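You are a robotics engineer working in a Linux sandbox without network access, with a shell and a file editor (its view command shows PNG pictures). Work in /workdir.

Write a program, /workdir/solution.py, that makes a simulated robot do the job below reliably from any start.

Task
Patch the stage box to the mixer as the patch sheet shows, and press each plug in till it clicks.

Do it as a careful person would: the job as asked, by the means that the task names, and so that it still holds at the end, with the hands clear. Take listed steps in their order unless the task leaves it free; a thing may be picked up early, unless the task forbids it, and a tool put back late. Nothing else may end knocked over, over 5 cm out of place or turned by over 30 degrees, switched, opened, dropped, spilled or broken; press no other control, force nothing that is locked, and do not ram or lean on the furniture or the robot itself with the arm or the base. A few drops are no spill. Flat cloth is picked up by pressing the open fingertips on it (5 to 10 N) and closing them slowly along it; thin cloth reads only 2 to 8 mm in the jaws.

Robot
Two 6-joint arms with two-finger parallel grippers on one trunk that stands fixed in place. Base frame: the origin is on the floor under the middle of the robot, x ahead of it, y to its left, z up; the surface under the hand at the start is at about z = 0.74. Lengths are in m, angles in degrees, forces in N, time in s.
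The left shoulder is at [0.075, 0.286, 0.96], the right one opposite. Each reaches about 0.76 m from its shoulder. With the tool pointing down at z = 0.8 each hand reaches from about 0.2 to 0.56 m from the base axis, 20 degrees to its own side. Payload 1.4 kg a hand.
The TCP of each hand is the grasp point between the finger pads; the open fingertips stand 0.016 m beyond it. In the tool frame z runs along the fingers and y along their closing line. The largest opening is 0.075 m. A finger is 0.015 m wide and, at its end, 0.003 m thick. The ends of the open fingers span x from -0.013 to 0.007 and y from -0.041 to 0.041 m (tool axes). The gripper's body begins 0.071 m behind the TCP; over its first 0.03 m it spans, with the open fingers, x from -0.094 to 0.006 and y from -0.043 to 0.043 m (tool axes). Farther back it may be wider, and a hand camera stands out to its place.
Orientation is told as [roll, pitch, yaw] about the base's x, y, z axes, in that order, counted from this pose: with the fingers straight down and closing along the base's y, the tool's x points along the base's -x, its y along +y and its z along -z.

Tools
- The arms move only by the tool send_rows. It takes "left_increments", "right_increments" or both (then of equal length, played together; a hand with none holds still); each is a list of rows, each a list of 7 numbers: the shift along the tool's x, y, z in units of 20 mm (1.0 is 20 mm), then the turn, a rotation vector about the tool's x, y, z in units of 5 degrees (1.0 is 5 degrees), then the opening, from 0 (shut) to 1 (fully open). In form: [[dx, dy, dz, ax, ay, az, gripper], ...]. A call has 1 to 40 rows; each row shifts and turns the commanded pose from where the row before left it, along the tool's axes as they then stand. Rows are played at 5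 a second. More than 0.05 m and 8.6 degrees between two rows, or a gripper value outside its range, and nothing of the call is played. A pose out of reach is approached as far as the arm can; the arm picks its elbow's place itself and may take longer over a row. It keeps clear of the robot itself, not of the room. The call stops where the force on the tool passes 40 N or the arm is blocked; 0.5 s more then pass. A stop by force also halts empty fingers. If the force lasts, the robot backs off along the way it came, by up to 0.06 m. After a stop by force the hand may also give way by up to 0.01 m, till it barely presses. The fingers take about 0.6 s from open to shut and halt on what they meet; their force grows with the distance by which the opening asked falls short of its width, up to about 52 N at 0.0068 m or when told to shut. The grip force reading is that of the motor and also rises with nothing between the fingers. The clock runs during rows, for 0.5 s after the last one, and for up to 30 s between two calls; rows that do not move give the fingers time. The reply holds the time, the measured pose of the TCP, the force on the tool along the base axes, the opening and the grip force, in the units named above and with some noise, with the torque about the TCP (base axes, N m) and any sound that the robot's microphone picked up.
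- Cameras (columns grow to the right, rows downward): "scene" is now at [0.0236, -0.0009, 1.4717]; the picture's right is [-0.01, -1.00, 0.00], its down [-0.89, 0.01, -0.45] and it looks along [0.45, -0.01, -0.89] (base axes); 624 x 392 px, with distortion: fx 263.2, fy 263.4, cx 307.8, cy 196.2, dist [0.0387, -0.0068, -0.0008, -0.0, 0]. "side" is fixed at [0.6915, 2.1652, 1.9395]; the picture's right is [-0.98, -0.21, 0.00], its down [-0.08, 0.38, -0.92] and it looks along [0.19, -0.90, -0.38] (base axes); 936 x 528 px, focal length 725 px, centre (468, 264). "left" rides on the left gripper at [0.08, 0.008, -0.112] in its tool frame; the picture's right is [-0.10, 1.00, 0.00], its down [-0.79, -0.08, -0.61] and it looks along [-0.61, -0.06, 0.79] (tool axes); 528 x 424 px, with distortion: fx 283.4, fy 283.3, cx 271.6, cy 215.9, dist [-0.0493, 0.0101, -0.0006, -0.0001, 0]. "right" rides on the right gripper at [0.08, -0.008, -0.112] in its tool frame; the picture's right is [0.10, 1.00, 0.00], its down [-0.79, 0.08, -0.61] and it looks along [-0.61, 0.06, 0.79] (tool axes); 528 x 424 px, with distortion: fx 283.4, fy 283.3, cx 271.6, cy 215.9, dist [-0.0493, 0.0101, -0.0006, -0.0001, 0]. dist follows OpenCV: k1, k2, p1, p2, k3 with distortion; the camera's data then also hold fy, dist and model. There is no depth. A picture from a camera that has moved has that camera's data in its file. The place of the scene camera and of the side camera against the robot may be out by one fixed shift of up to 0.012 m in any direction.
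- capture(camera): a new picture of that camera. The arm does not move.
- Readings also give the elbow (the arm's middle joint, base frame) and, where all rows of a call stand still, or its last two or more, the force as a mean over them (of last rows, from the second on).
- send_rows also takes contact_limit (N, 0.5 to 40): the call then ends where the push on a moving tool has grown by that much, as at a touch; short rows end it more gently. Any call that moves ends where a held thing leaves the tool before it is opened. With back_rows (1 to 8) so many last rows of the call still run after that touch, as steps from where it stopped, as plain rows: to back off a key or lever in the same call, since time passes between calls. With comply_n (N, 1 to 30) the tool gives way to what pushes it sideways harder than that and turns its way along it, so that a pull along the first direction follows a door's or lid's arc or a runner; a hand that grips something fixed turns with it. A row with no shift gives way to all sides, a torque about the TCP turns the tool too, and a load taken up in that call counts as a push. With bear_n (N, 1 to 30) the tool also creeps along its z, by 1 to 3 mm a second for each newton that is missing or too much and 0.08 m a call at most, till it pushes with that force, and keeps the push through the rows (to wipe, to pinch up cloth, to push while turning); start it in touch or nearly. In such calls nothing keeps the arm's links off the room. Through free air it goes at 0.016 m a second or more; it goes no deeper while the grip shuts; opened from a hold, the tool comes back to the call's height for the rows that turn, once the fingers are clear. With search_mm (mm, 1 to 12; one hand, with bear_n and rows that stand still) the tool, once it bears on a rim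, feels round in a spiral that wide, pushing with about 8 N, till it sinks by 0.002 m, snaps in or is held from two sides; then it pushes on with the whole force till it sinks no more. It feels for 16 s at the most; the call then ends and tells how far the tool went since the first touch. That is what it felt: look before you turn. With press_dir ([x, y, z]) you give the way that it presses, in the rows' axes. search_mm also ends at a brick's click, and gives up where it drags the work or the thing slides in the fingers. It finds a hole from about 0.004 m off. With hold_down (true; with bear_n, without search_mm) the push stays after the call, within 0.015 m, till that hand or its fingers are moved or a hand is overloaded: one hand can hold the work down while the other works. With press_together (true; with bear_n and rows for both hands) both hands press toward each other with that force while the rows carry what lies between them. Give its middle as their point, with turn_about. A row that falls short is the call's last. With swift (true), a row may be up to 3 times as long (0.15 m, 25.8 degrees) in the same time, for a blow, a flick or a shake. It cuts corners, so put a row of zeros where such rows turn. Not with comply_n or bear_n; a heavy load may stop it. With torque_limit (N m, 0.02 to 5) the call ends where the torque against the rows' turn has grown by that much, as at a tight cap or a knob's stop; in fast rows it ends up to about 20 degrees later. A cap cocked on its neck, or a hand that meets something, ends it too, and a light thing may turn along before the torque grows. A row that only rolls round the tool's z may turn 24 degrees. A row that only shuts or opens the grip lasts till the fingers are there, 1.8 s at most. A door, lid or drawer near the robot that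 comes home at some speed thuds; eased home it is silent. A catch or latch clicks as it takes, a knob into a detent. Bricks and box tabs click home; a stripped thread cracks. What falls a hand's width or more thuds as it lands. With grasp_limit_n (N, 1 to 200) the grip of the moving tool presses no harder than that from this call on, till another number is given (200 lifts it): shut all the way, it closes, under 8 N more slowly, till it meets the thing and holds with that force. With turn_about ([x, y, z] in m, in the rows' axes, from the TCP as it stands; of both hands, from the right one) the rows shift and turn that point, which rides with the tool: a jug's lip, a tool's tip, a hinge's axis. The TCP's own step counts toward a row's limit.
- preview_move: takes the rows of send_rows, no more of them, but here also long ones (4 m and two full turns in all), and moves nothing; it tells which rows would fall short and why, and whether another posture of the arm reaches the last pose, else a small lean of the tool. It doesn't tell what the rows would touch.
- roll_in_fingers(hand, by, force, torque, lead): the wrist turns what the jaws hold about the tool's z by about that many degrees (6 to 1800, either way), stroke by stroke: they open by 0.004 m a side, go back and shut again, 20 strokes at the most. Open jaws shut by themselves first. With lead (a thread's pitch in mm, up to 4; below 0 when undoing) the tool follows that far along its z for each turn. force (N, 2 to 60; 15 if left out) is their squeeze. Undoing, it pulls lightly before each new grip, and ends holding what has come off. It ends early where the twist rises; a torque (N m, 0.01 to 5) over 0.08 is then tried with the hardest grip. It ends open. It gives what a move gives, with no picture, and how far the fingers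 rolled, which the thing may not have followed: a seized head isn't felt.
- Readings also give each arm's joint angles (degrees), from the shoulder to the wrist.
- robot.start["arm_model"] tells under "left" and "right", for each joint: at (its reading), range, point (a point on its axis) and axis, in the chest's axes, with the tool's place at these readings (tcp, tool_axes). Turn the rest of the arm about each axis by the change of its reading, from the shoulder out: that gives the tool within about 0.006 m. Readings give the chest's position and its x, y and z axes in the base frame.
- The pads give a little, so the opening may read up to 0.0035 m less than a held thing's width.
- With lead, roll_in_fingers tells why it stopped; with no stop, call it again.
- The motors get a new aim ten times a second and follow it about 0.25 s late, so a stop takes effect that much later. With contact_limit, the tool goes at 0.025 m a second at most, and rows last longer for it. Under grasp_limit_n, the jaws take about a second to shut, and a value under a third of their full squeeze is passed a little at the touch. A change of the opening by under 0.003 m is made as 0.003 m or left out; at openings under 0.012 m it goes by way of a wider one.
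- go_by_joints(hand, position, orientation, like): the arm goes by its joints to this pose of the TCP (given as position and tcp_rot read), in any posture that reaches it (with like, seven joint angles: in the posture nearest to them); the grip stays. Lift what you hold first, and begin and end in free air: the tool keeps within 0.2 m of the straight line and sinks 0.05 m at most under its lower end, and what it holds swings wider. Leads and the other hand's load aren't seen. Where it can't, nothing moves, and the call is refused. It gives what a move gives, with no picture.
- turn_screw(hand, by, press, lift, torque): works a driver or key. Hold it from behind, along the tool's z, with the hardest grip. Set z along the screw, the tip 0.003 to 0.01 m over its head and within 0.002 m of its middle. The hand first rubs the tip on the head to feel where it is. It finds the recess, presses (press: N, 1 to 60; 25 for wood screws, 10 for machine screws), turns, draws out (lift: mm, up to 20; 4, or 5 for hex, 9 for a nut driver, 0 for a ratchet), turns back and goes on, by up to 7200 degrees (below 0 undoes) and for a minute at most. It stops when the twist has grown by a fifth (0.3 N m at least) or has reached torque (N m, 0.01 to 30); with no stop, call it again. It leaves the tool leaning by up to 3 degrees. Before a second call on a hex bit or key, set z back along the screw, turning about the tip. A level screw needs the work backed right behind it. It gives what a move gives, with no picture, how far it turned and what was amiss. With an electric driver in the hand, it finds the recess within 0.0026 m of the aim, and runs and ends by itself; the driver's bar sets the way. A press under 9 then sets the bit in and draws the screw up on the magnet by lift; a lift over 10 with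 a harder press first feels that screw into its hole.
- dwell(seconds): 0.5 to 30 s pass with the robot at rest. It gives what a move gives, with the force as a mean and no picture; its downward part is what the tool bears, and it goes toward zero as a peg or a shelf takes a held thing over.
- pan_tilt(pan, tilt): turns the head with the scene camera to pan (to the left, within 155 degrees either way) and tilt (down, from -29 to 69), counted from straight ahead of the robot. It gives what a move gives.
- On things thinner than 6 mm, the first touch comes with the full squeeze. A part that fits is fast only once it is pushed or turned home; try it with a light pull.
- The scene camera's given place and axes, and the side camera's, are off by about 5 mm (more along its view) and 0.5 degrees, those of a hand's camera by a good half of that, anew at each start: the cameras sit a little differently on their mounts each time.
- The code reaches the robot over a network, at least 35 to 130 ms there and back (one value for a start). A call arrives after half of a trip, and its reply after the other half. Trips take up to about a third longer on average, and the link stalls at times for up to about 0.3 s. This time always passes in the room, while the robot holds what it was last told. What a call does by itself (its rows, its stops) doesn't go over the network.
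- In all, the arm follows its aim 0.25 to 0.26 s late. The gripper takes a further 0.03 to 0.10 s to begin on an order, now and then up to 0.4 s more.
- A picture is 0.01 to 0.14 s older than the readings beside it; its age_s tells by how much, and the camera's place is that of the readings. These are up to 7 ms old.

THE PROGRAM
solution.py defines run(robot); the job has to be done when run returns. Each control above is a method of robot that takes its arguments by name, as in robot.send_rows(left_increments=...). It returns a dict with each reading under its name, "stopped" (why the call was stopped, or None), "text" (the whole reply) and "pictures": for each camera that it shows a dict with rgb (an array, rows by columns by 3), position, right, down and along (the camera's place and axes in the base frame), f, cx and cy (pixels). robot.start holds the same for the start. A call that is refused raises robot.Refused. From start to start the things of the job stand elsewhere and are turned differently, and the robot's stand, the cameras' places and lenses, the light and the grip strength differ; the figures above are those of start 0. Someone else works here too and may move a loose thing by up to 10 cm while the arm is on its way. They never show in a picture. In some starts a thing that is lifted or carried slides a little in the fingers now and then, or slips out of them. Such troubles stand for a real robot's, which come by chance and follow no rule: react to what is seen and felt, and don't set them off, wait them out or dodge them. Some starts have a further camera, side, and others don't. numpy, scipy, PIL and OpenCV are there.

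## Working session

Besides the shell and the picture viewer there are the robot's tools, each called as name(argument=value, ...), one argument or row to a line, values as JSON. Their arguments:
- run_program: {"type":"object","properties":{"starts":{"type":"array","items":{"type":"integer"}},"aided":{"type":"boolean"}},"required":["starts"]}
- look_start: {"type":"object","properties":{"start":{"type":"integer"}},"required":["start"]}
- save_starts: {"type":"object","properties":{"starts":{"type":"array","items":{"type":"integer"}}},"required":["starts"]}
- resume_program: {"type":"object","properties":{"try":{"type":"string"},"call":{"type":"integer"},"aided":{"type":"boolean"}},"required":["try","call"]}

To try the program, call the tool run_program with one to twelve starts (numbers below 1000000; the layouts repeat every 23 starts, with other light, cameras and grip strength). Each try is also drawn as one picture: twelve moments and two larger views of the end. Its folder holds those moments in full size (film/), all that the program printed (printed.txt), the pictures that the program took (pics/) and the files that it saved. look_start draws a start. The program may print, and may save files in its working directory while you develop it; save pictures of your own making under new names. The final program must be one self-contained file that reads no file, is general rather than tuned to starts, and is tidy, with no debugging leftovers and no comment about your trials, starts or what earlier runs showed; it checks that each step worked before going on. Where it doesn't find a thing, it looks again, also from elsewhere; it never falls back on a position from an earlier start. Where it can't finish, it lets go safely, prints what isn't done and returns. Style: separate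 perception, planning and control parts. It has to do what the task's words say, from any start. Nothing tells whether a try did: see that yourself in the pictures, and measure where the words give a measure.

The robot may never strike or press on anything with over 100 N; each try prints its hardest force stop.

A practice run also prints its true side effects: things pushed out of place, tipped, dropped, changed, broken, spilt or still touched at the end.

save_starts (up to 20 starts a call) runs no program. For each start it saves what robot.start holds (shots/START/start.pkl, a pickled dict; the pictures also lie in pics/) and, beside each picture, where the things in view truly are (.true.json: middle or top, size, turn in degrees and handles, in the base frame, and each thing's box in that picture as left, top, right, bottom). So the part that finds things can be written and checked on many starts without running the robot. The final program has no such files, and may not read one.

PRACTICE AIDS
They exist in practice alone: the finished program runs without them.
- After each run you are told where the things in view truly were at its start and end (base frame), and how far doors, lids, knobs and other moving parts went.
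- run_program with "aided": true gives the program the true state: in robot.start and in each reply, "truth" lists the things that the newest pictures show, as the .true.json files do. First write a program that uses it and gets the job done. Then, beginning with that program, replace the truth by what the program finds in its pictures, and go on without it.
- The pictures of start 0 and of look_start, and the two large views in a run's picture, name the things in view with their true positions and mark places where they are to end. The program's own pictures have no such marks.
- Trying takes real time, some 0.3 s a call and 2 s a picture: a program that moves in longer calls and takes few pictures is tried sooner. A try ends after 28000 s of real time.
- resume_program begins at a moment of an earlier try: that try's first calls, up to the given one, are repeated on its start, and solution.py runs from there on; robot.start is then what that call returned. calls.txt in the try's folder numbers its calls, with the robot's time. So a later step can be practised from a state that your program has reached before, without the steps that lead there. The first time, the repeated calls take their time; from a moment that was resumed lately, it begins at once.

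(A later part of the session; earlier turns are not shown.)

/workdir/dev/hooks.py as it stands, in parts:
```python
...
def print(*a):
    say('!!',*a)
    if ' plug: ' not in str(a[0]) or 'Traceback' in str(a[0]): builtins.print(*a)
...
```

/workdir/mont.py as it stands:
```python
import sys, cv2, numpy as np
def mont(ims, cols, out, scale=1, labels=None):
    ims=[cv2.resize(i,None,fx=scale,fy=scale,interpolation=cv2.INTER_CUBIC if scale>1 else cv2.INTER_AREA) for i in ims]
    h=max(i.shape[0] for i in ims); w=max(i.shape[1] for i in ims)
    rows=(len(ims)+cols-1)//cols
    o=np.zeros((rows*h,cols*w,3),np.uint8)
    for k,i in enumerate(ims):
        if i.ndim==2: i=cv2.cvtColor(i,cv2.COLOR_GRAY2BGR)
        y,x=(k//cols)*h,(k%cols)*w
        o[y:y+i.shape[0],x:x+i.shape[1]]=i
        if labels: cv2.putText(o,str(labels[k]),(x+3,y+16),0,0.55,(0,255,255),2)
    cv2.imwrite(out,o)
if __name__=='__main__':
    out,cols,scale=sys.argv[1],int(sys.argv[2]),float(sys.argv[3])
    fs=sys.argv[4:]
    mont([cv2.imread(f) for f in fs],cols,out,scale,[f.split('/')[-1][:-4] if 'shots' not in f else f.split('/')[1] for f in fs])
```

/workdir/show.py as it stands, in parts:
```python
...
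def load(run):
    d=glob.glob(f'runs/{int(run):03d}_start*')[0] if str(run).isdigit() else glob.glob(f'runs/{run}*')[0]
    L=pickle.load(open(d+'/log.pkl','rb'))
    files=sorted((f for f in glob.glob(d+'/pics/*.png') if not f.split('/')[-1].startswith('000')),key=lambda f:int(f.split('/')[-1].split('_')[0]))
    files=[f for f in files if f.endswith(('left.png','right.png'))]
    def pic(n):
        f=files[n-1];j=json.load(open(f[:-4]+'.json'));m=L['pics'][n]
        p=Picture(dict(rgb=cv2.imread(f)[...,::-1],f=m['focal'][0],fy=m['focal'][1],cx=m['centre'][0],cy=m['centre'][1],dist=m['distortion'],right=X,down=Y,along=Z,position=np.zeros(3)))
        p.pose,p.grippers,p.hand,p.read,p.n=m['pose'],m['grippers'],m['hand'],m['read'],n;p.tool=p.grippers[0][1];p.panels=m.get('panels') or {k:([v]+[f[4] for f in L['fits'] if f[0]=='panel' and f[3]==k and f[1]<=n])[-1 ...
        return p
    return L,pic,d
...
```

View /workdir/runs/043_start179/film.png

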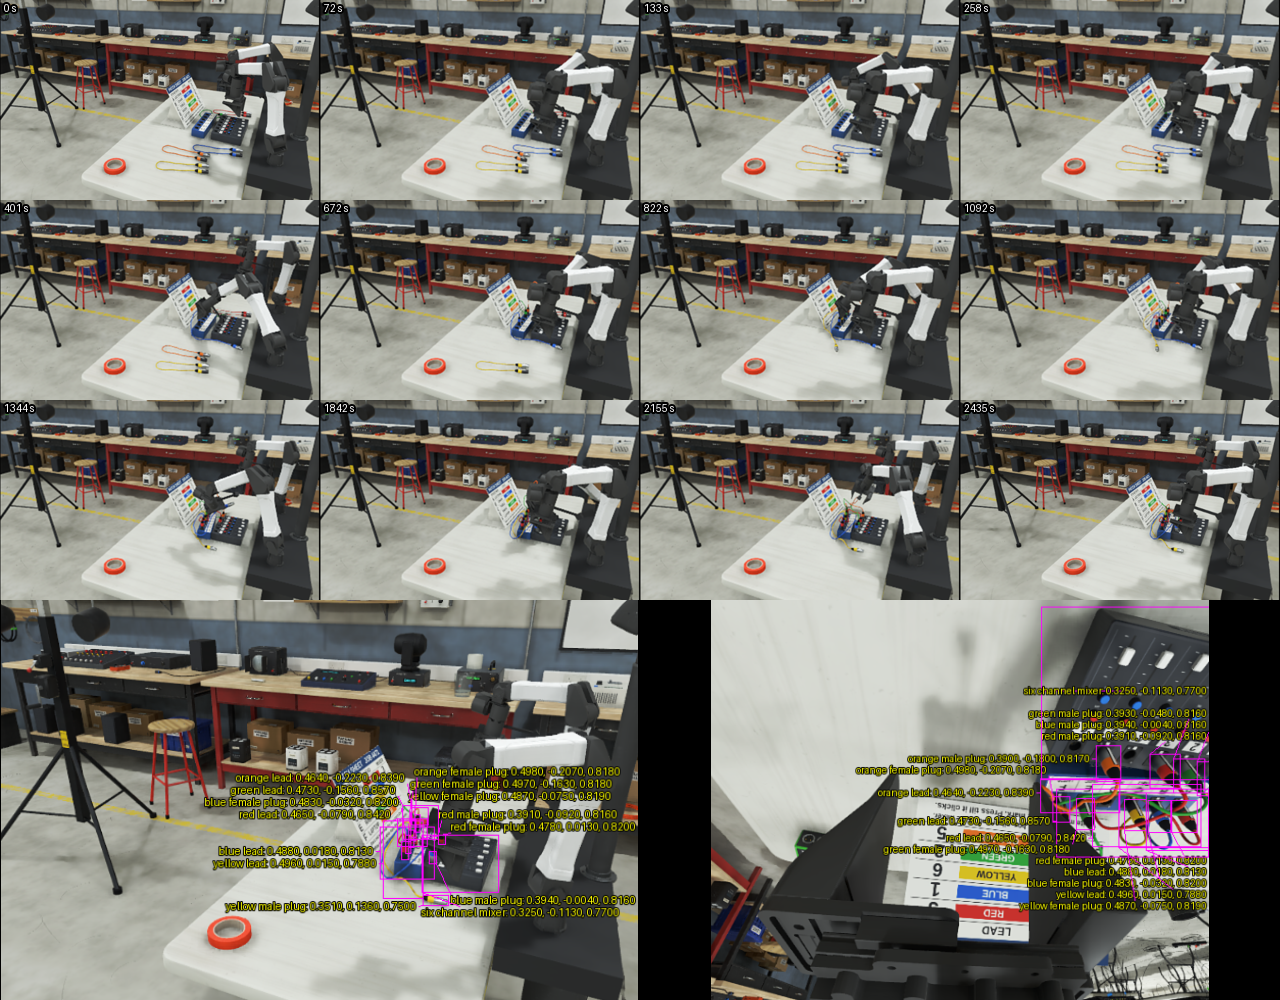

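```bash
cd /workdir && cat > cl.py <<'EOF'
"""python3 cl.py RUN call1 call2 ... [-s scale] [-c cols] | RUN -l from to"""
import sys,glob,cv2
from mont import mont
a=sys.argv[2:];opt=lambda k,d:float(a.pop(a.index(k)+1)) if k in a else d
sc=opt('-s',1);cols=int(opt('-c',3));d='runs/'+sys.argv[1]
fs={int(f.split('/')[-1].split('_')[0]):f for f in glob.glob(d+'/pics/*.png')}
T={int(l.split()[0]):l.split()[1] for l in open(d+'/calls.txt')}
ns=[int(x) for x in a if x[0]!='-']
if '-l' in a: print(' '.join('%d%s@%.0f'%(n,fs[n].split('_')[-1][0],float(T[n])) for n in sorted(fs) if ns[0]<=n<=ns[1]))
else: mont([cv2.resize(cv2.imread(fs[n]),(int(528*sc),int(424*sc)),interpolation=cv2.INTER_CUBIC) for n in ns],cols,'v/a.png',1,[f'{n} {T[n]}s' for n in ns])
EOF
python3 cl.py 043_start179 -l 500 1300; echo; python3 cl.py 043_start169 -l 1250 1600;  echo; python3 cl.py 043_start173 -l 1300 1600; grep -v "send_rows$\|capture$" runs/043_start179/calls.txt | awk '$1>650 && $1<1100' | head -40 | cut -c1-100 | tr '\n' ';'
```

```text
501r@613 505r@618 530l@647 538l@656 540l@659 545l@665 556l@673 562r@679 564r@681 581r@698 590r@711 594r@715 598r@718 602r@723 607r@730 638l@771 643l@775 645l@778 651l@785 666s@803 681l@815 689r@824 691r@826 704r@839 712r@850 719r@857 725r@864 728r@868 732r@874 763r@915 767r@920 769r@923 773r@929 796s@959 842r@1011 851l@1023 854l@1026 867l@1040 871l@1042 880r@1051 882r@1054 898r@1070 908r@1082 917r@1094 924r@1104 927r@1108 931r@1113 965r@1153 972r@1160 974r@1162 980r@1167 994r@1183 1002l@1192 1004l@1195 1046l@1234 1057l@1253 1063l@1258 1067l@1265 1070l@1268 1074l@1274 1109l@1317 1118l@1330 1120l@1332 1124l@1339 1169l@1395 1174l@1401 1176l@1404 1182l@1408 1188l@1416 1199r@1428 1202r@1433 1215r@1447 1231r@1461 1239l@1469 1242l@1472 1261l@1501 1270l@1512 1274l@1517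 1280l@1524 1283l@1528 1287l@1532

1258l@1508 1261l@1512 1275l@1526 1284l@1544 1288l@1550 1294l@1555 1299l@1564 1303l@1569 1306l@1573 1309l@1576 1313l@1582 1317l@1587 1346r@1623 1354r@1631 1356r@1634 1360r@1638 1374r@1655 1383l@1666 1386l@1668 1399l@1683 1406l@1690 1414r@1702 1416r@1704 1442l@1729 1451r@1739 1454r@1742 1472r@1772 1483r@1805 1488r@1823 1494r@1841 1502r@1862 1507r@1877 1534l@1918 1538r@1930 1541l@1942 1544r@1949 1547l@1961 1550r@1968 1553l@1978 1557r@1992 1560l@2001 1563r@2008 1566l@2017 1569r@2026 1572l@2036 1576r@2046 1579r@2055 1595l@2083 1599r@2087

685 819.9 s go_by_joints;686 820.6 s go_by_joints;879 1050.5 s go_by_joints;880 1051.3 s go_by_joints;966 1153.5 s go_by_joints;1019 1207.1 s go_by_joints;1020 1207.9 s go_by_joints;1068 1265.4 s go_by_joints;1072 1269.6 s go_by_joints;1075 1275.1 s go_by_joints;1081 1284.4 s go_by_joints;1092 1295.0 s go_by_joints;Traceback (most recent call last):
  File "/workdir/cl.py", line 9, in <module>
    if '-l' in a: print(' '.join('%d%s@%.0f'%(n,fs[n].split('_')[-1][0],float(T[n])) for n in sorted(fs) if ns[0]<=n<=ns[1]))
                        ~~~~~~~~^^^^^^^^^^^^^^^^^^^^^^^^^^^^^^^^^^^^^^^^^^^^^^^^^^^^^^^^^^^^^^^^^^^^^^^^^^^^^^^^^^^^^^^^^^^^
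  File "/workdir/cl.py", line 9, in <genexpr>
    if '-l' in a: print(' '.join('%d%s@%.0f'%(n,fs[n].split('_')[-1][0],float(T[n])) for n in sorted(fs) if ns[0]<=n<=ns[1]))
                                                                              ~^^^
KeyError: 1559
```

```bash
cd /workdir && sed -i 's/^ns=/T[max(T)+1]=T[max(T)+1]=T[max(T)];T.update({k:T[max(T)] for k in range(max(T),max(T)+9)})\nns=/' cl.py && python3 cl.py 043_start179 773 796 851 1046 1057 1063 1067 1109 1169 1174 1182 1188 -s 0.9 -c 4
```

```text
(no output)
```

View /workdir/v/a.png

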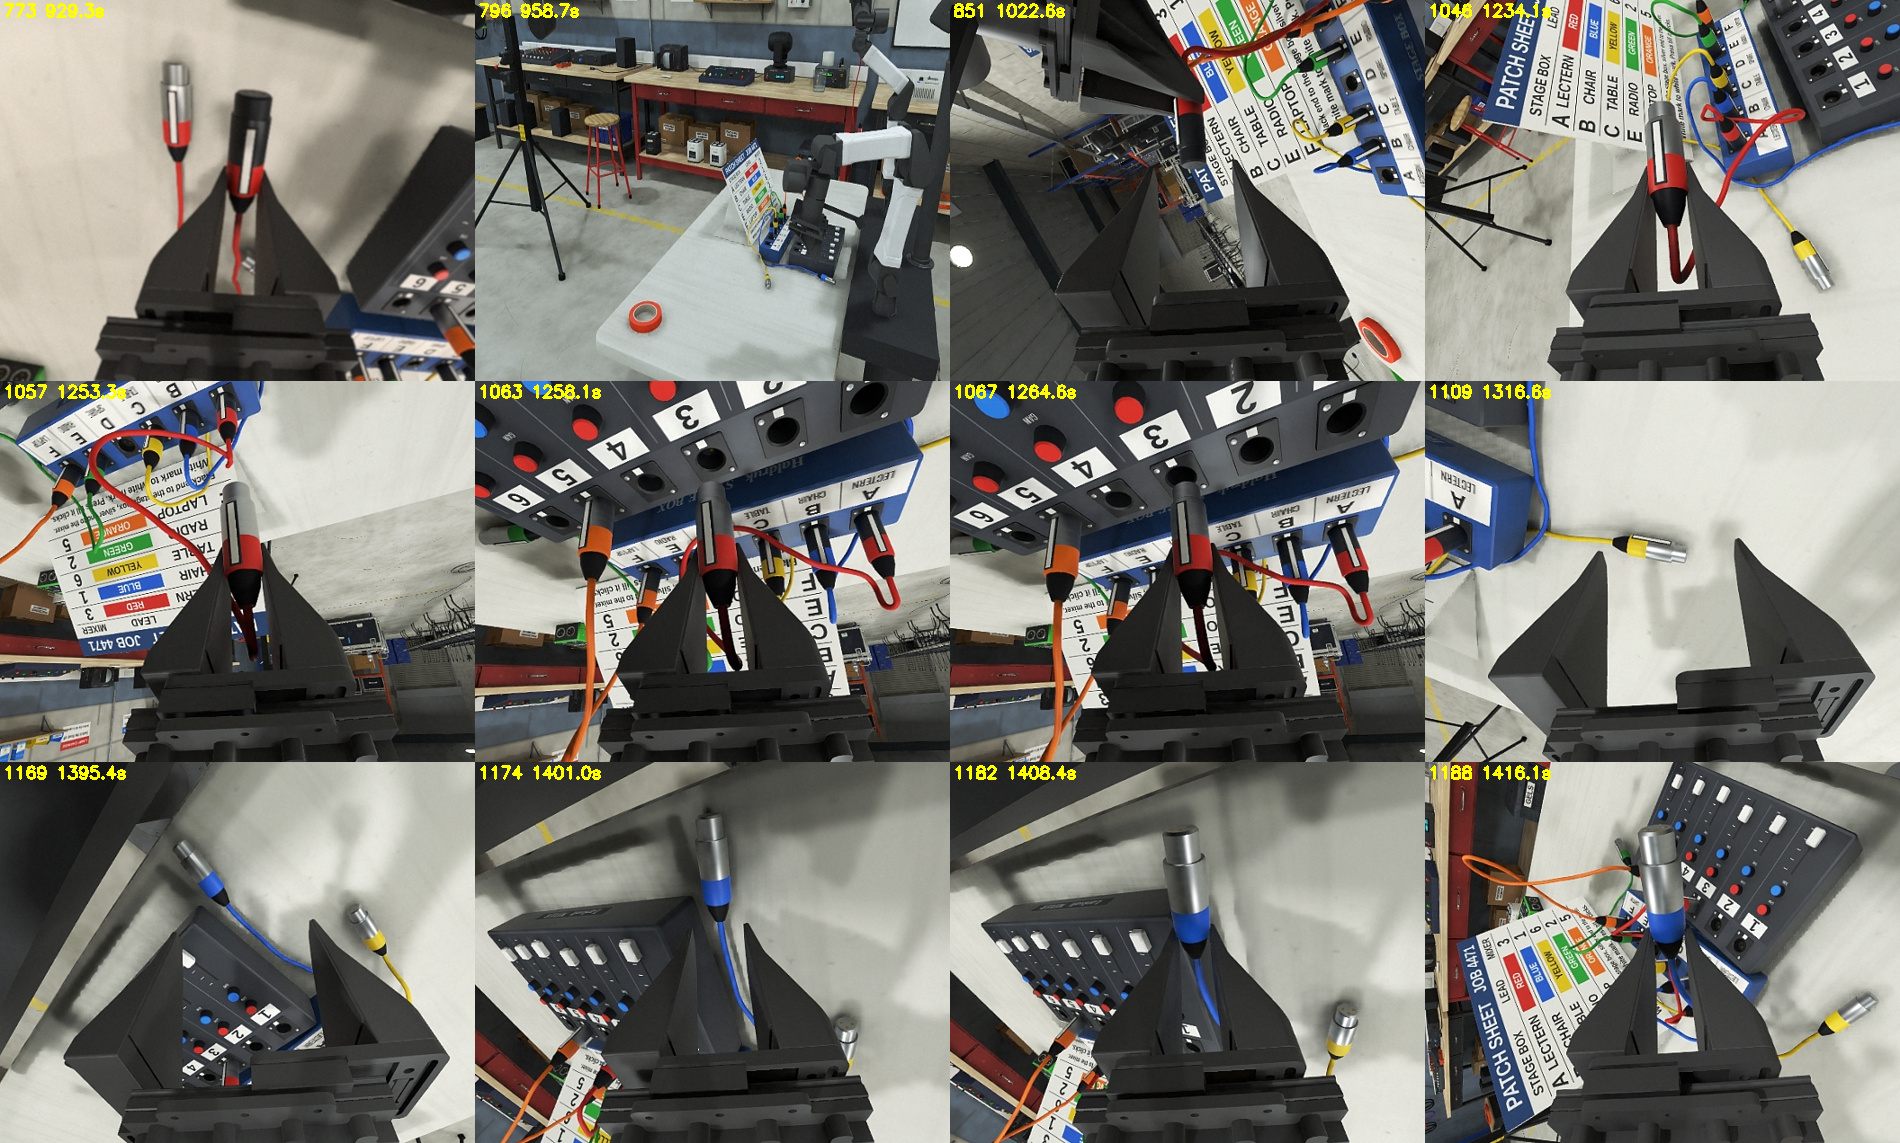

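```bash
cd /workdir && python3 cl.py 043_start169 1275 1284 1346 1354 1356 1360 1442 1451 1454 1502 1507 1579 -s 0.9 -c 4; awk '$1>=1340' runs/043_start169/calls.txt | grep -v send_rows | awk '{printf "%s@%d%s ",$1,$2,substr($4,1,1)}'
```

```text
1341@1616c 1349@1625c 1351@1627c 1376@1656c 1385@1667c 1388@1669c 1406@1690c 1417@1704c 1422@1710c 1428@1715c 1436@1722c 1440@1726c 1443@1730g 1444@1731g 1467@1758c 1471@1768c 1474@1777c 1477@1786c 1480@1796c 1483@1805c 1486@1813c 1489@1823c 1492@1832c 1495@1841c 1498@1850c 1501@1859c 1504@1867c 1508@1877c 1511@1879c 1514@1883g 1527@1900c 1531@1910c 1534@1918c 1537@1926c 1540@1935c 1543@1945c 1546@1955c 1549@1964c 1552@1973c 1555@1982c 1558@1992c 1561@2000c 1564@2008c 1567@2016c 1570@2026c 1573@2035c 1576@2045c 1579@2054c 1582@2063c 1585@2072c 
```

View /workdir/v/a.png

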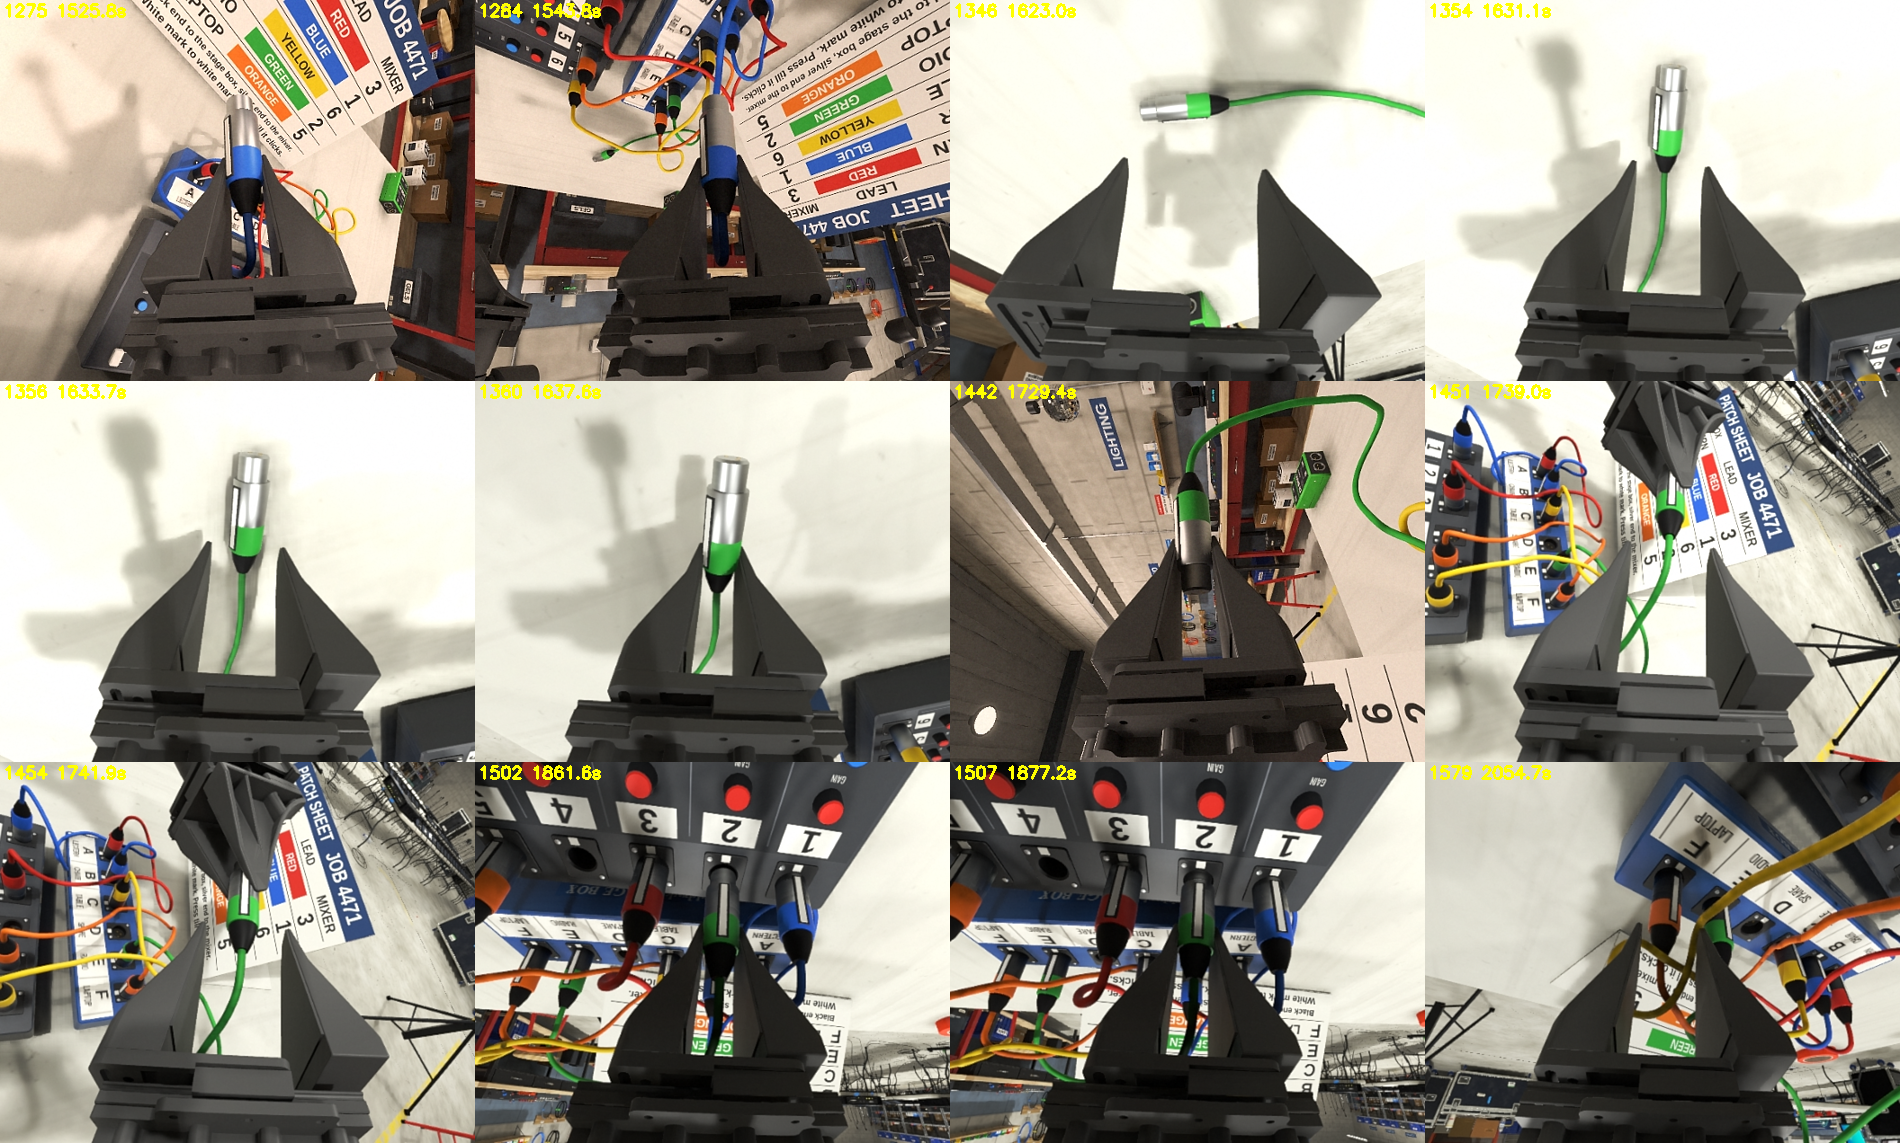

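```bash
cd /workdir && cat > cl.py <<'EOF'
"""python3 cl.py RUN call1 call2 ... [-s scale] [-c cols] | RUN -l from to"""
import sys,glob,cv2
from mont import mont
a=sys.argv[2:];opt=lambda k,d:float(a.pop(a.index(k)+1)) if k in a else d
sc=opt('-s',1);cols=int(opt('-c',3));d='runs/'+sys.argv[1]
files=sorted((f for f in glob.glob(d+'/pics/*.png') if not f.split('/')[-1].startswith('000')),key=lambda f:int(f.split('/')[-1].split('_')[0]))
C=[l.split() for l in open(d+'/calls.txt')];T={int(l[0]):l[1] for l in C}
fs=dict(zip([int(l[0]) for l in C if l[3]=='capture'],files))
ns=[int(x) for x in a if x[0]!='-']
if '-l' in a: print(' '.join('%s%s@%.0f'%(l[0],fs[int(l[0])].split('_')[-1][0] if l[3]=='capture' else 'G',float(l[1])) for l in C if ns[0]<=int(l[0])<=ns[1] and l[3]!='send_rows'))
else: mont([cv2.resize(cv2.imread(fs[n]),(int(528*sc),int(424*sc)),interpolation=cv2.INTER_CUBIC) for n in ns],cols,'v/a.png',1,[f'{n} {T[n]}s' for n in ns])
EOF
python3 cl.py 043_start169 -l 1440 1600; python3 cl.py 043_start169 1474 1483 1508 1511 1527 1531 1582 1585 -s 0.9 -c 4; python3 cl.py 043_start173 -l 1300 1600;python3 cl.py 043_start177 -l 1300 1600
```

```text
1440r@1727 1443G@1730 1444G@1731 1467l@1758 1471r@1768 1474l@1777 1477r@1787 1480l@1796 1483r@1805 1486l@1814 1489r@1823 1492l@1833 1495r@1841 1498l@1850 1501r@1859 1504l@1867 1508r@1877 1511r@1880 1514G@1883 1527l@1900 1531r@1910 1534l@1918 1537r@1926 1540l@1936 1543r@1945 1546l@1955 1549r@1965 1552l@1973 1555r@1983 1558l@1992 1561r@2001 1564l@2009 1567r@2017 1570l@2026 1573r@2036 1576l@2046 1579r@2055 1582l@2063 1585r@2073
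1310r@1600 1317r@1612 1319r@1614 1323r@1618 1337r@1639 1347l@1651 1349l@1653 1363l@1669 1371l@1681 1380r@1692 1382r@1693 1400r@1714 1411r@1728 1416r@1734 1420r@1737 1425r@1741 1429r@1745 1432G@1748 1433G@1749 1455l@1776 1459r@1786 1462l@1795 1465r@1805 1468l@1814 1471r@1824 1474l@1833 1477r@1842 1480l@1852 1483r@1861 1486l@1870 1488l@1873 1491r@1882 1494l@1890 1496l@1894 1499r@1904 1502l@1913 1505r@1922 1508l@1932 1511r@1941 1514l@1950 1517r@1959 1520l@1969 1522l@1972 1525r@1980 1528l@1989 1531r@1999 1534l@2008 1537r@2018 1540l@2027
1314l@1565 1318r@1575 1321l@1584 1324r@1593 1327l@1603 1330r@1612 1333l@1620 1336r@1630 1339l@1639 1342r@1647 1345l@1656 1348r@1665 1351l@1673 1354r@1682 1359r@1688 1362r@1691 1365G@1694 1386l@1717 1390r@1726 1393l@1735 1396r@1744 1399l@1753 1402r@1762 1407r@1767 1410r@1770 1420G@1786 1421G@1787 1445l@1812 1449r@1822 1452l@1830 1455r@1840 1458l@1848
```

View /workdir/v/a.png

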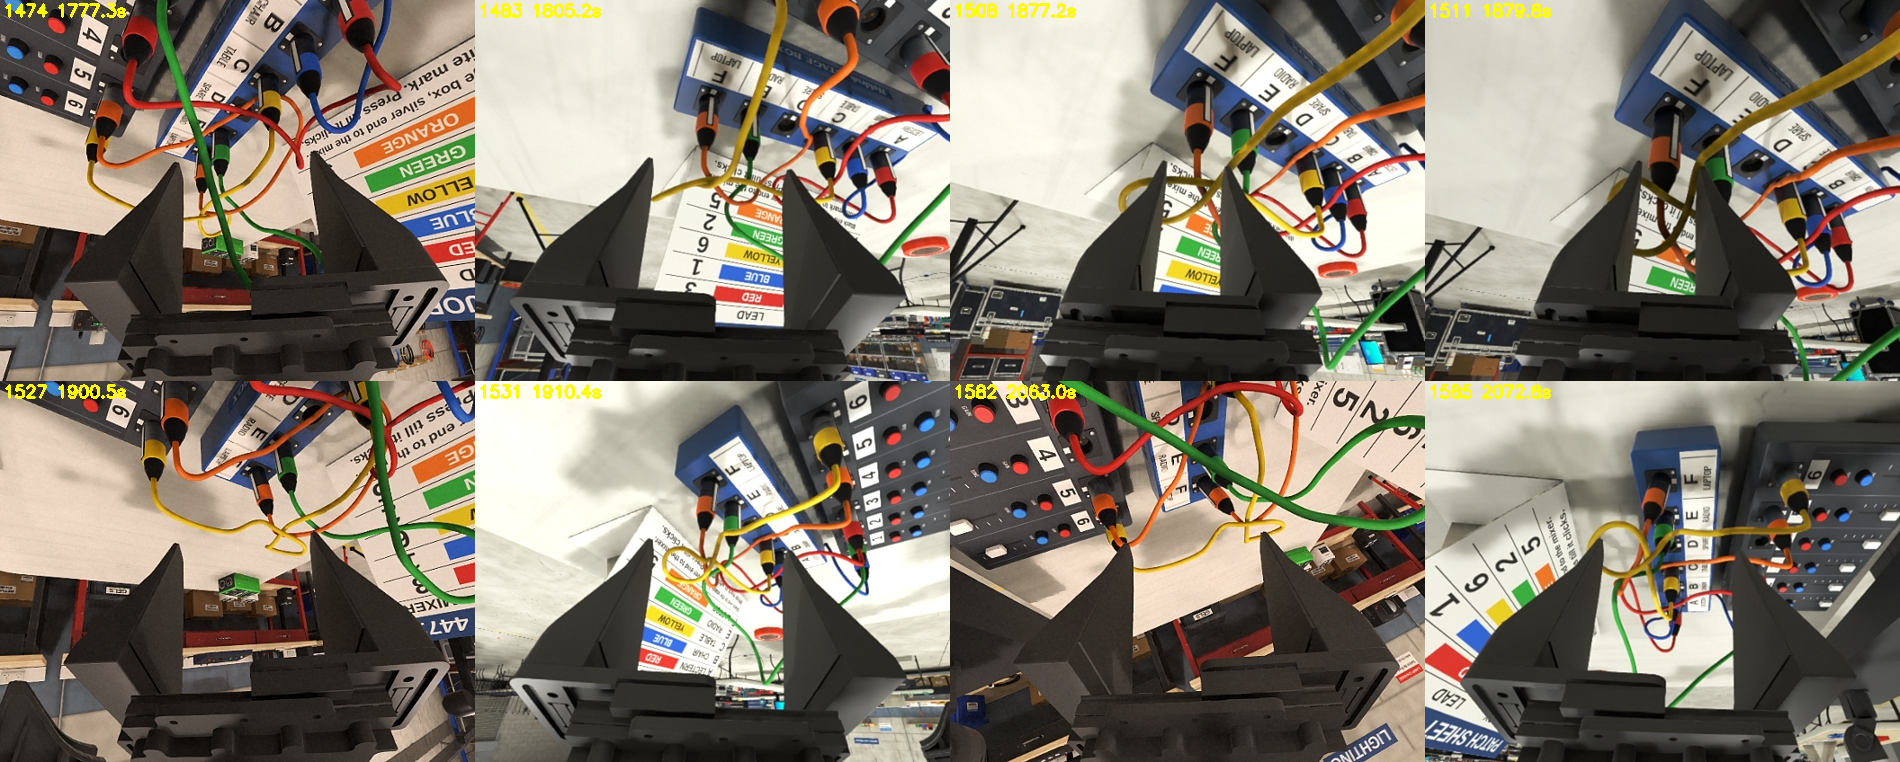

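```bash
cd /workdir && python3 cl.py 043_start179 -l 640 1600
```

```text
641r@772 653r@786 661r@796 668r@804 674r@809 677r@812 681r@815 685G@820 686G@821 711r@846 715r@853 717r@854 721r@858 743s@887 788r@948 797l@959 800l@961 813l@976 817l@982 825r@992 827r@993 843r@1011 853r@1024 862r@1035 868r@1040 871r@1042 875r@1046 879G@1050 880G@1051 909r@1082 915r@1092 917r@1094 923r@1100 937r@1120 945l@1129 947l@1131 966G@1154 988l@1174 999l@1188 1005l@1195 1009l@1198 1012l@1200 1016l@1204 1019G@1207 1020G@1208 1050l@1239 1059l@1254 1061l@1256 1065l@1260 1068G@1265 1072G@1270 1075G@1275 1081G@1284 1092G@1295 1101G@1306 1109l@1317 1114l@1326 1116l@1328 1122l@1334 1128l@1343 1138r@1356 1141r@1358 1154r@1373 1170r@1396 1178l@1405 1181l@1407 1199l@1428 1208l@1440 1212l@1444 1218l@1449 1221l@1451 1225l@1454 1228G@1458 1229G@1458 1253r@1484 1263r@1502 1265r@1503 1269r@1508 1279r@1522 1287l@1532 1289l@1533 1307l@1554 1315l@1564 1319l@1568 1323l@1571 1326l@1573 1330l@1577 1334G@1581 1335G@1582 1362l@1611 1367l@1625 1369l@1627 1390l@1651 1396r@1669 1398r@1670 1404r@1677 1407G@1683 1412G@1688 1415G@1695 1420G@1703 1434G@1718 1438G@1723 1441G@1729 1447G@1739 1453G@1745 1456G@1752 1460G@1757 1464G@1764 1468G@1768 1471G@1774 1475G@1782 1479G@1787 1483G@1791 1486G@1798 1490G@1806 1494G@1811 1499G@1816 1502G@1820 1507G@1826 1513G@1832 1516G@1836 1523G@1843 1526G@1847 1530G@1851 1533G@1855 1541G@1865 1546l@1878 1550r@1888 1553l@1896 1556r@1905 1558r@1909 1561l@1919 1564r@1929 1567l@1938 1570r@1948 1573l@1958 1576r@1966 1579l@1975 1582r@1983 1585l@1991 1588r@2000 1591r@2005 1594r@2007
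```

```bash
cd /workdir && python3 cl.py 043_start179 681 743 853 862 875 988 1050 1109 1128 1362 1390 1404 -s 0.9 -c 4
```

```text
(no output)
```

View /workdir/v/a.png

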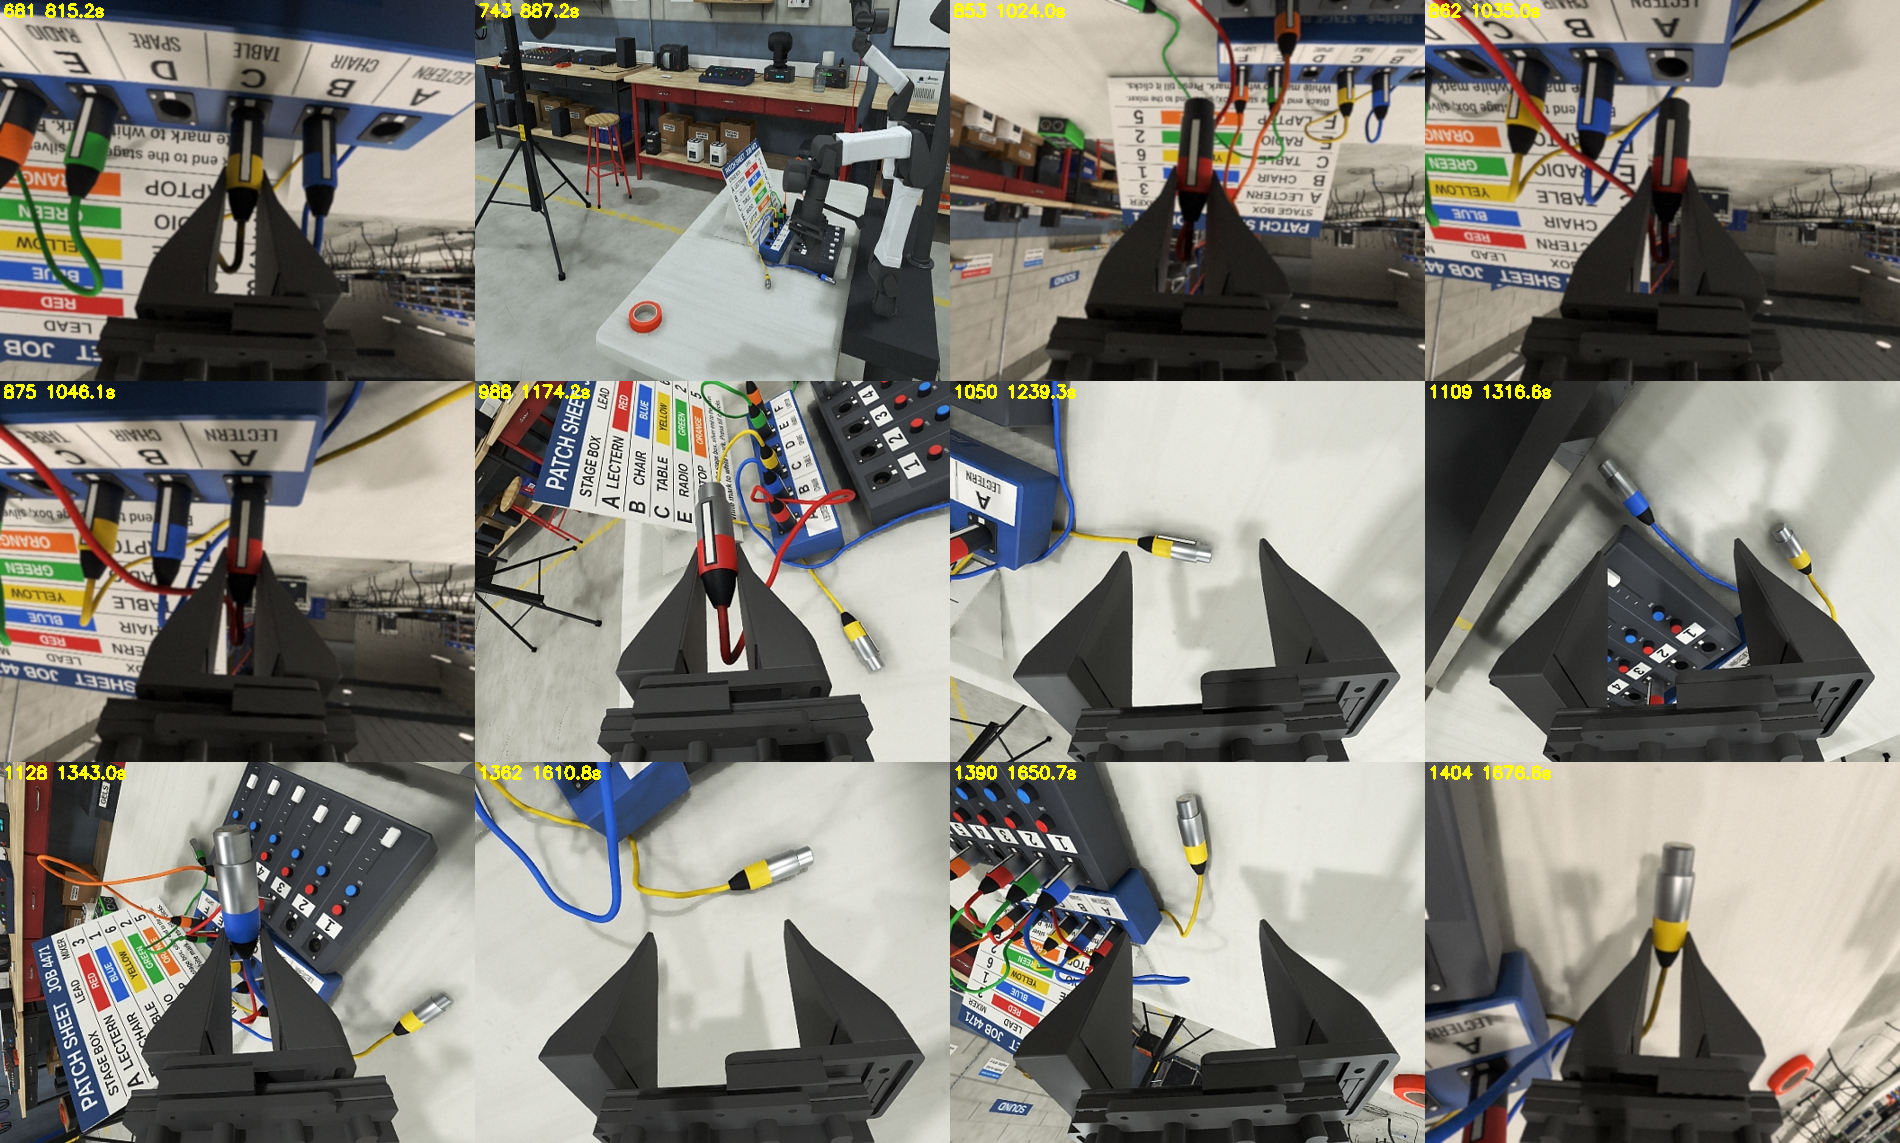

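```bash
cd /workdir && python3 cl.py 043_start180 -l 60 900; sed -n 1,135p src/60_space.py
```

```text
60r@83 63l@92 66r@102 69l@109 72r@118 75l@125 78r@132 81l@137 85r@142 89r@151 91r@152 95r@156 104r@168 114l@180 117l@183 130l@198 134l@204 143r@214 145r@216 162r@235 172r@248 177r@253 184r@259 187r@261 191r@265 196G@271 197G@271 220l@296 226l@306 228l@307 233l@312 253l@336 258l@346 261l@348 267l@354 274l@364 281r@372 283r@373 295r@387 306r@400 317r@415 321r@418 326r@422 330r@426 333G@430 334G@431 355l@454 361l@464 363l@465 376l@483 382l@494 385l@497 391l@503 396l@510 402r@516 404r@518 418r@534 425r@542 428r@545 430r@546 432r@547 436r@551 440G@556 441G@556 461l@578 463l@581 466l@584 470r@592 472r@598 474r@603 476r@613 479l@622 482r@629 485l@640 492l@649 516l@675 518l@679 522l@684 527l@693 530r@704 532r@709 536l@718 540l@722 543r@733 546l@745 549l@749 552r@755 566l@773 572l@784 575l@786 598r@809 603r@822 605r@823 609r@827 621s@842 640r@868 650l@880 652l@882 662l@893 670l@903 677l@911 681l@914 684l@916 688l@920 693G@926 694G@927 722r@956 732r@974 734r@976 739r@981 749r@994 756l@1002 758l@1004 770l@1017 777l@1025 783l@1032 791l@1039 794l@1041 798l@1044 803G@1050 804G@1051 837l@1084 841l@1090 843l@1092 859l@1110 863l@1118 865l@1120 871l@1126 878l@1135 886r@1145 888r@1146
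# ======================================================================================================================
# Planning: free space and routes
# ======================================================================================================================

ROBOT_BODY = [Solid(box_corners((-0.3, 0.166), (-0.5, 0.5), (0.78, 0.862))),
              Solid(box_corners((-0.3, 0.12), (-0.42, 0.42), (0.86, 1.02))),
              Solid(box_corners((-0.3, 0.07), (-0.1, 0.1), (0.5, 1.6)))]
KNOBS = box_corners((-52 * MM, -77 * MM, -107 * MM, -122 * MM, -137 * MM), SOCKET_Y, (-1 * MM,))
PLUG_SPINE = np.linspace(-5 * MM, TAIL - 5 * MM, 6)[:, None] * Z
GRIPPER_HOOKS = np.array([(0, 0, 0), (0.09, 0, -0.11), (-0.09, 0, -0.08)])
CORD_LENGTH, CORD_BEND = 0.42, 0.1
HELD_OPENING = 19 * MM
JOINT_STIFFNESS = np.array([80, 80, 80, 10, 10, 10])
PARKING = {hand: solve_joints(hand, frame(tool_rotation(0, -10, 0), (0.27, 0.4 * SIDE[hand], 1.02)))[0] for hand in HANDS}

# The point to which a held plug's cord leads, and how far from there the plug's tail may be taken.
Leash = namedtuple("Leash", "point length")


def ramp(value, good, bad):
    """0 at a good value and better, 1 at a bad one, and growing as a square."""
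    return np.maximum((value - good) / (bad - good), 0) ** 2


@lru_cache(maxsize=None)
def gripper_points(hand, millimetres):
    return np.vstack([solid.points for solid in gripper_solids(hand, millimetres)])


class Posture:
    """An arm at many joint angles (n x 6): points on its gripper, and balls that stand for its links and its load."""

    def __init__(self, hand, joints, opening, grasp=None):
        self.hand, self.joints, self.opening = hand, np.atleast_2d(joints), opening
        self.tool, links = arm_links(hand, self.joints)
        self.points = apply(self.tool, gripper_points(hand, round(opening / MM)))
        _, elbow, root, end, wrist = np.moveaxis(links, 1, 0)
        self.balls = np.stack([elbow, wrist] + [root + share * (end - root) for share in np.linspace(0, 1, 7)], 1)
        self.radii = np.array([0.045, 0.042] + [0.04] * 7)
        self.load = self.balls[:, :0] if grasp is None else apply(self.tool @ inverse(grasp), PLUG_SPINE)
        self.balls = np.concatenate([self.balls, self.load], 1)
        self.radii = np.r_[self.radii, [PLUG_RADIUS] * self.load.shape[1]]

    def gap_to_points(self, points, radii=0.0):
        return (gripper_gap(self.hand, self.opening, apply(inverse(self.tool), points)) - radii).min(-1)

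    def gap_to_arm(self, other):
        apart = np.linalg.norm(self.balls[:, :, None] - other.balls[:, None], axis=-1) - self.radii[:, None] - other.radii
        gaps = [apart.min((1, 2))]
        near = np.linalg.norm(self.tool[:, :3, 3] - other.tool[:, :3, 3], axis=-1).min() < 0.42
        for a, b in ((self, other), (other, self)):
            gaps += [a.gap_to_points(b.balls, b.radii)] + ([a.gap_to_points(b.points)] if near else [])
        return np.min(np.broadcast_arrays(*gaps), 0)


class Room:
    """What stands in the arms' way: the table, the panels, the sheet, the plugs that are in and the robot's trunk."""

    def __init__(self, calibration):
        self.calibration = calibration
        self.sheet = Solid(box_corners((0.56, 0.9), (-0.4, 0.3), (0.7, 1.08)))
        self.seated = []

    def keep_off_sheet(self, pose=None):
        """Takes the sheet for a tent at a pose, or for one that fills the space behind the stage box."""
        if pose is None:
            wedge = [(x + 0.3 * z, y, z) for x in (0.075, 0.3) for y in (-0.3, 0.3) for z in (-0.05, 0.28)]
            self.sheet = Solid(apply(self.calibration.panel("stage box"), wedge))
        else:
            face = apply(pose, box_corners(SHEET_X, SHEET_Y, [5 * MM]))
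            self.sheet = Solid(np.vstack([face, face + 0.3 * X]))

    def admits_panel(self, pose):
        """Whether a panel at a pose would stand flat on the table, clear of the sheet."""
        rise = pose[2, 3] - PANEL_HEIGHT - self.calibration.table()
        return abs(rise) < 0.01 and pose[2, 2] > np.cos(4 * DEG) and self.sheet.gap(pose[:3, 3]) > 0.015

    def gap(self, posture):
        """The arm's distance from everything but the table. The robot keeps off its own body by its joints as read."""
        as_read = forward(posture.hand, self.calibration.read_joints(posture.hand, posture.joints))
        solids = [(posture.tool @ inverse(as_read), solid) for solid in ROBOT_BODY] + [(np.eye(4), self.sheet)]
        solids += [(pose, PANEL_SOLIDS[name]) for name, pose in self.calibration.panels().items()]
        gaps = []
        for pose, solid in solids:
            gaps.append(solid.gap(apply(inverse(pose), posture.points)).min(1))
            gaps.append((solid.gap(apply(inverse(pose), posture.balls)) - posture.radii).min(1))
        bumps = [apply(plug.socket(self.calibration), PLUG_SPINE) for plug in self.seated]
        bumps += [apply(self.calibration.panel("mixer"), KNOBS)] if "mixer" in self.calibration.place_of else []
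        if bumps:
            bumps = np.vstack(bumps)
            gaps.append(posture.gap_to_points(bumps, PLUG_RADIUS))
            gaps.append((np.linalg.norm(posture.balls[:, :, None] - bumps, axis=-1).min(2) - posture.radii).min(1) - PLUG_RADIUS)
        return np.min(gaps, 0)

    def gap_to_cords(self, points):
        """Roughly how far points are from the cords that rise from seated plugs and arch between them."""
        cords = [np.full(3, np.inf)]
        for plug in self.seated:
            start, end = (apply(end.socket(self.calibration), TAIL * Z) for end in (plug, plug.partner))
            shares = (0, 0.15, 0.3, 0.45) if plug.partner in self.seated else (0,)
            cords += [start] + [start + 0.04 * Z + share * (end - start) for share in shares]
        return np.linalg.norm(points[..., None, :] - cords, axis=-1).min(-1)

    def gap_to_panels(self, points):
        gaps = [PANEL_SOLIDS[name].gap(apply(inverse(pose), points)) for name, pose in self.calibration.panels().items()]
        return np.min(gaps, 0, initial=np.inf)

    def ground(self, points):
        """The height of what lies under points."""
        table = self.calibration.table()
        return table + PANEL_HEIGHT * (self.gap_to_panels(points * (1, 1, 0) + (table + 0.02) * Z) < 0)

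    def height(self, posture, tips=True):
        """The arm's height over the table, with or without its fingertips."""
        counted = tips | (gripper_points(posture.hand, round(posture.opening / MM))[:, 2] < -20 * MM)
        lowest = np.minimum(posture.points[:, counted, 2].min(1), (posture.balls[..., 2] - posture.radii).min(1))
        return lowest - self.calibration.table()

    def depth_in_arches(self, tools):
        """How deep a gripper at each of some poses is in the space that the cord of a patched lead can reach."""
        points, depth = apply(tools, GRIPPER_HOOKS), 0.0
        for plug in self.seated:
            if plug.kind == "male" and plug.partner in self.seated:
                way = sum(np.linalg.norm(points - apply(end.socket(self.calibration), TAIL * Z), axis=-1) for end in (plug, plug.partner))
                depth = np.maximum(depth, (CORD_LENGTH - 0.02 - way.min(1)) / 2)
        return depth

    def depth_in_cords(self, posture):
        """How deep the gripper is in the space in which cords lie and arch."""
        depth, points = 0.05 - self.height(posture), np.concatenate([posture.points, posture.load], 1)
        for plug in self.seated:
            offset = points - plug.socket(self.calibration)[:3, 3]
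            depth = np.maximum(depth, np.minimum(0.145 - offset[..., 2], 0.14 - np.hypot(offset[..., 0], offset[..., 1])).max(1))
        return np.maximum(depth, 0.3 * self.depth_in_arches(posture.tool))
```

```bash
cd /workdir && python3 cl.py 043_start180 461 463 466 474 479 516 518 527 546 566 572 575 -s 0.8 -c 4
```

```text
(no output)
```

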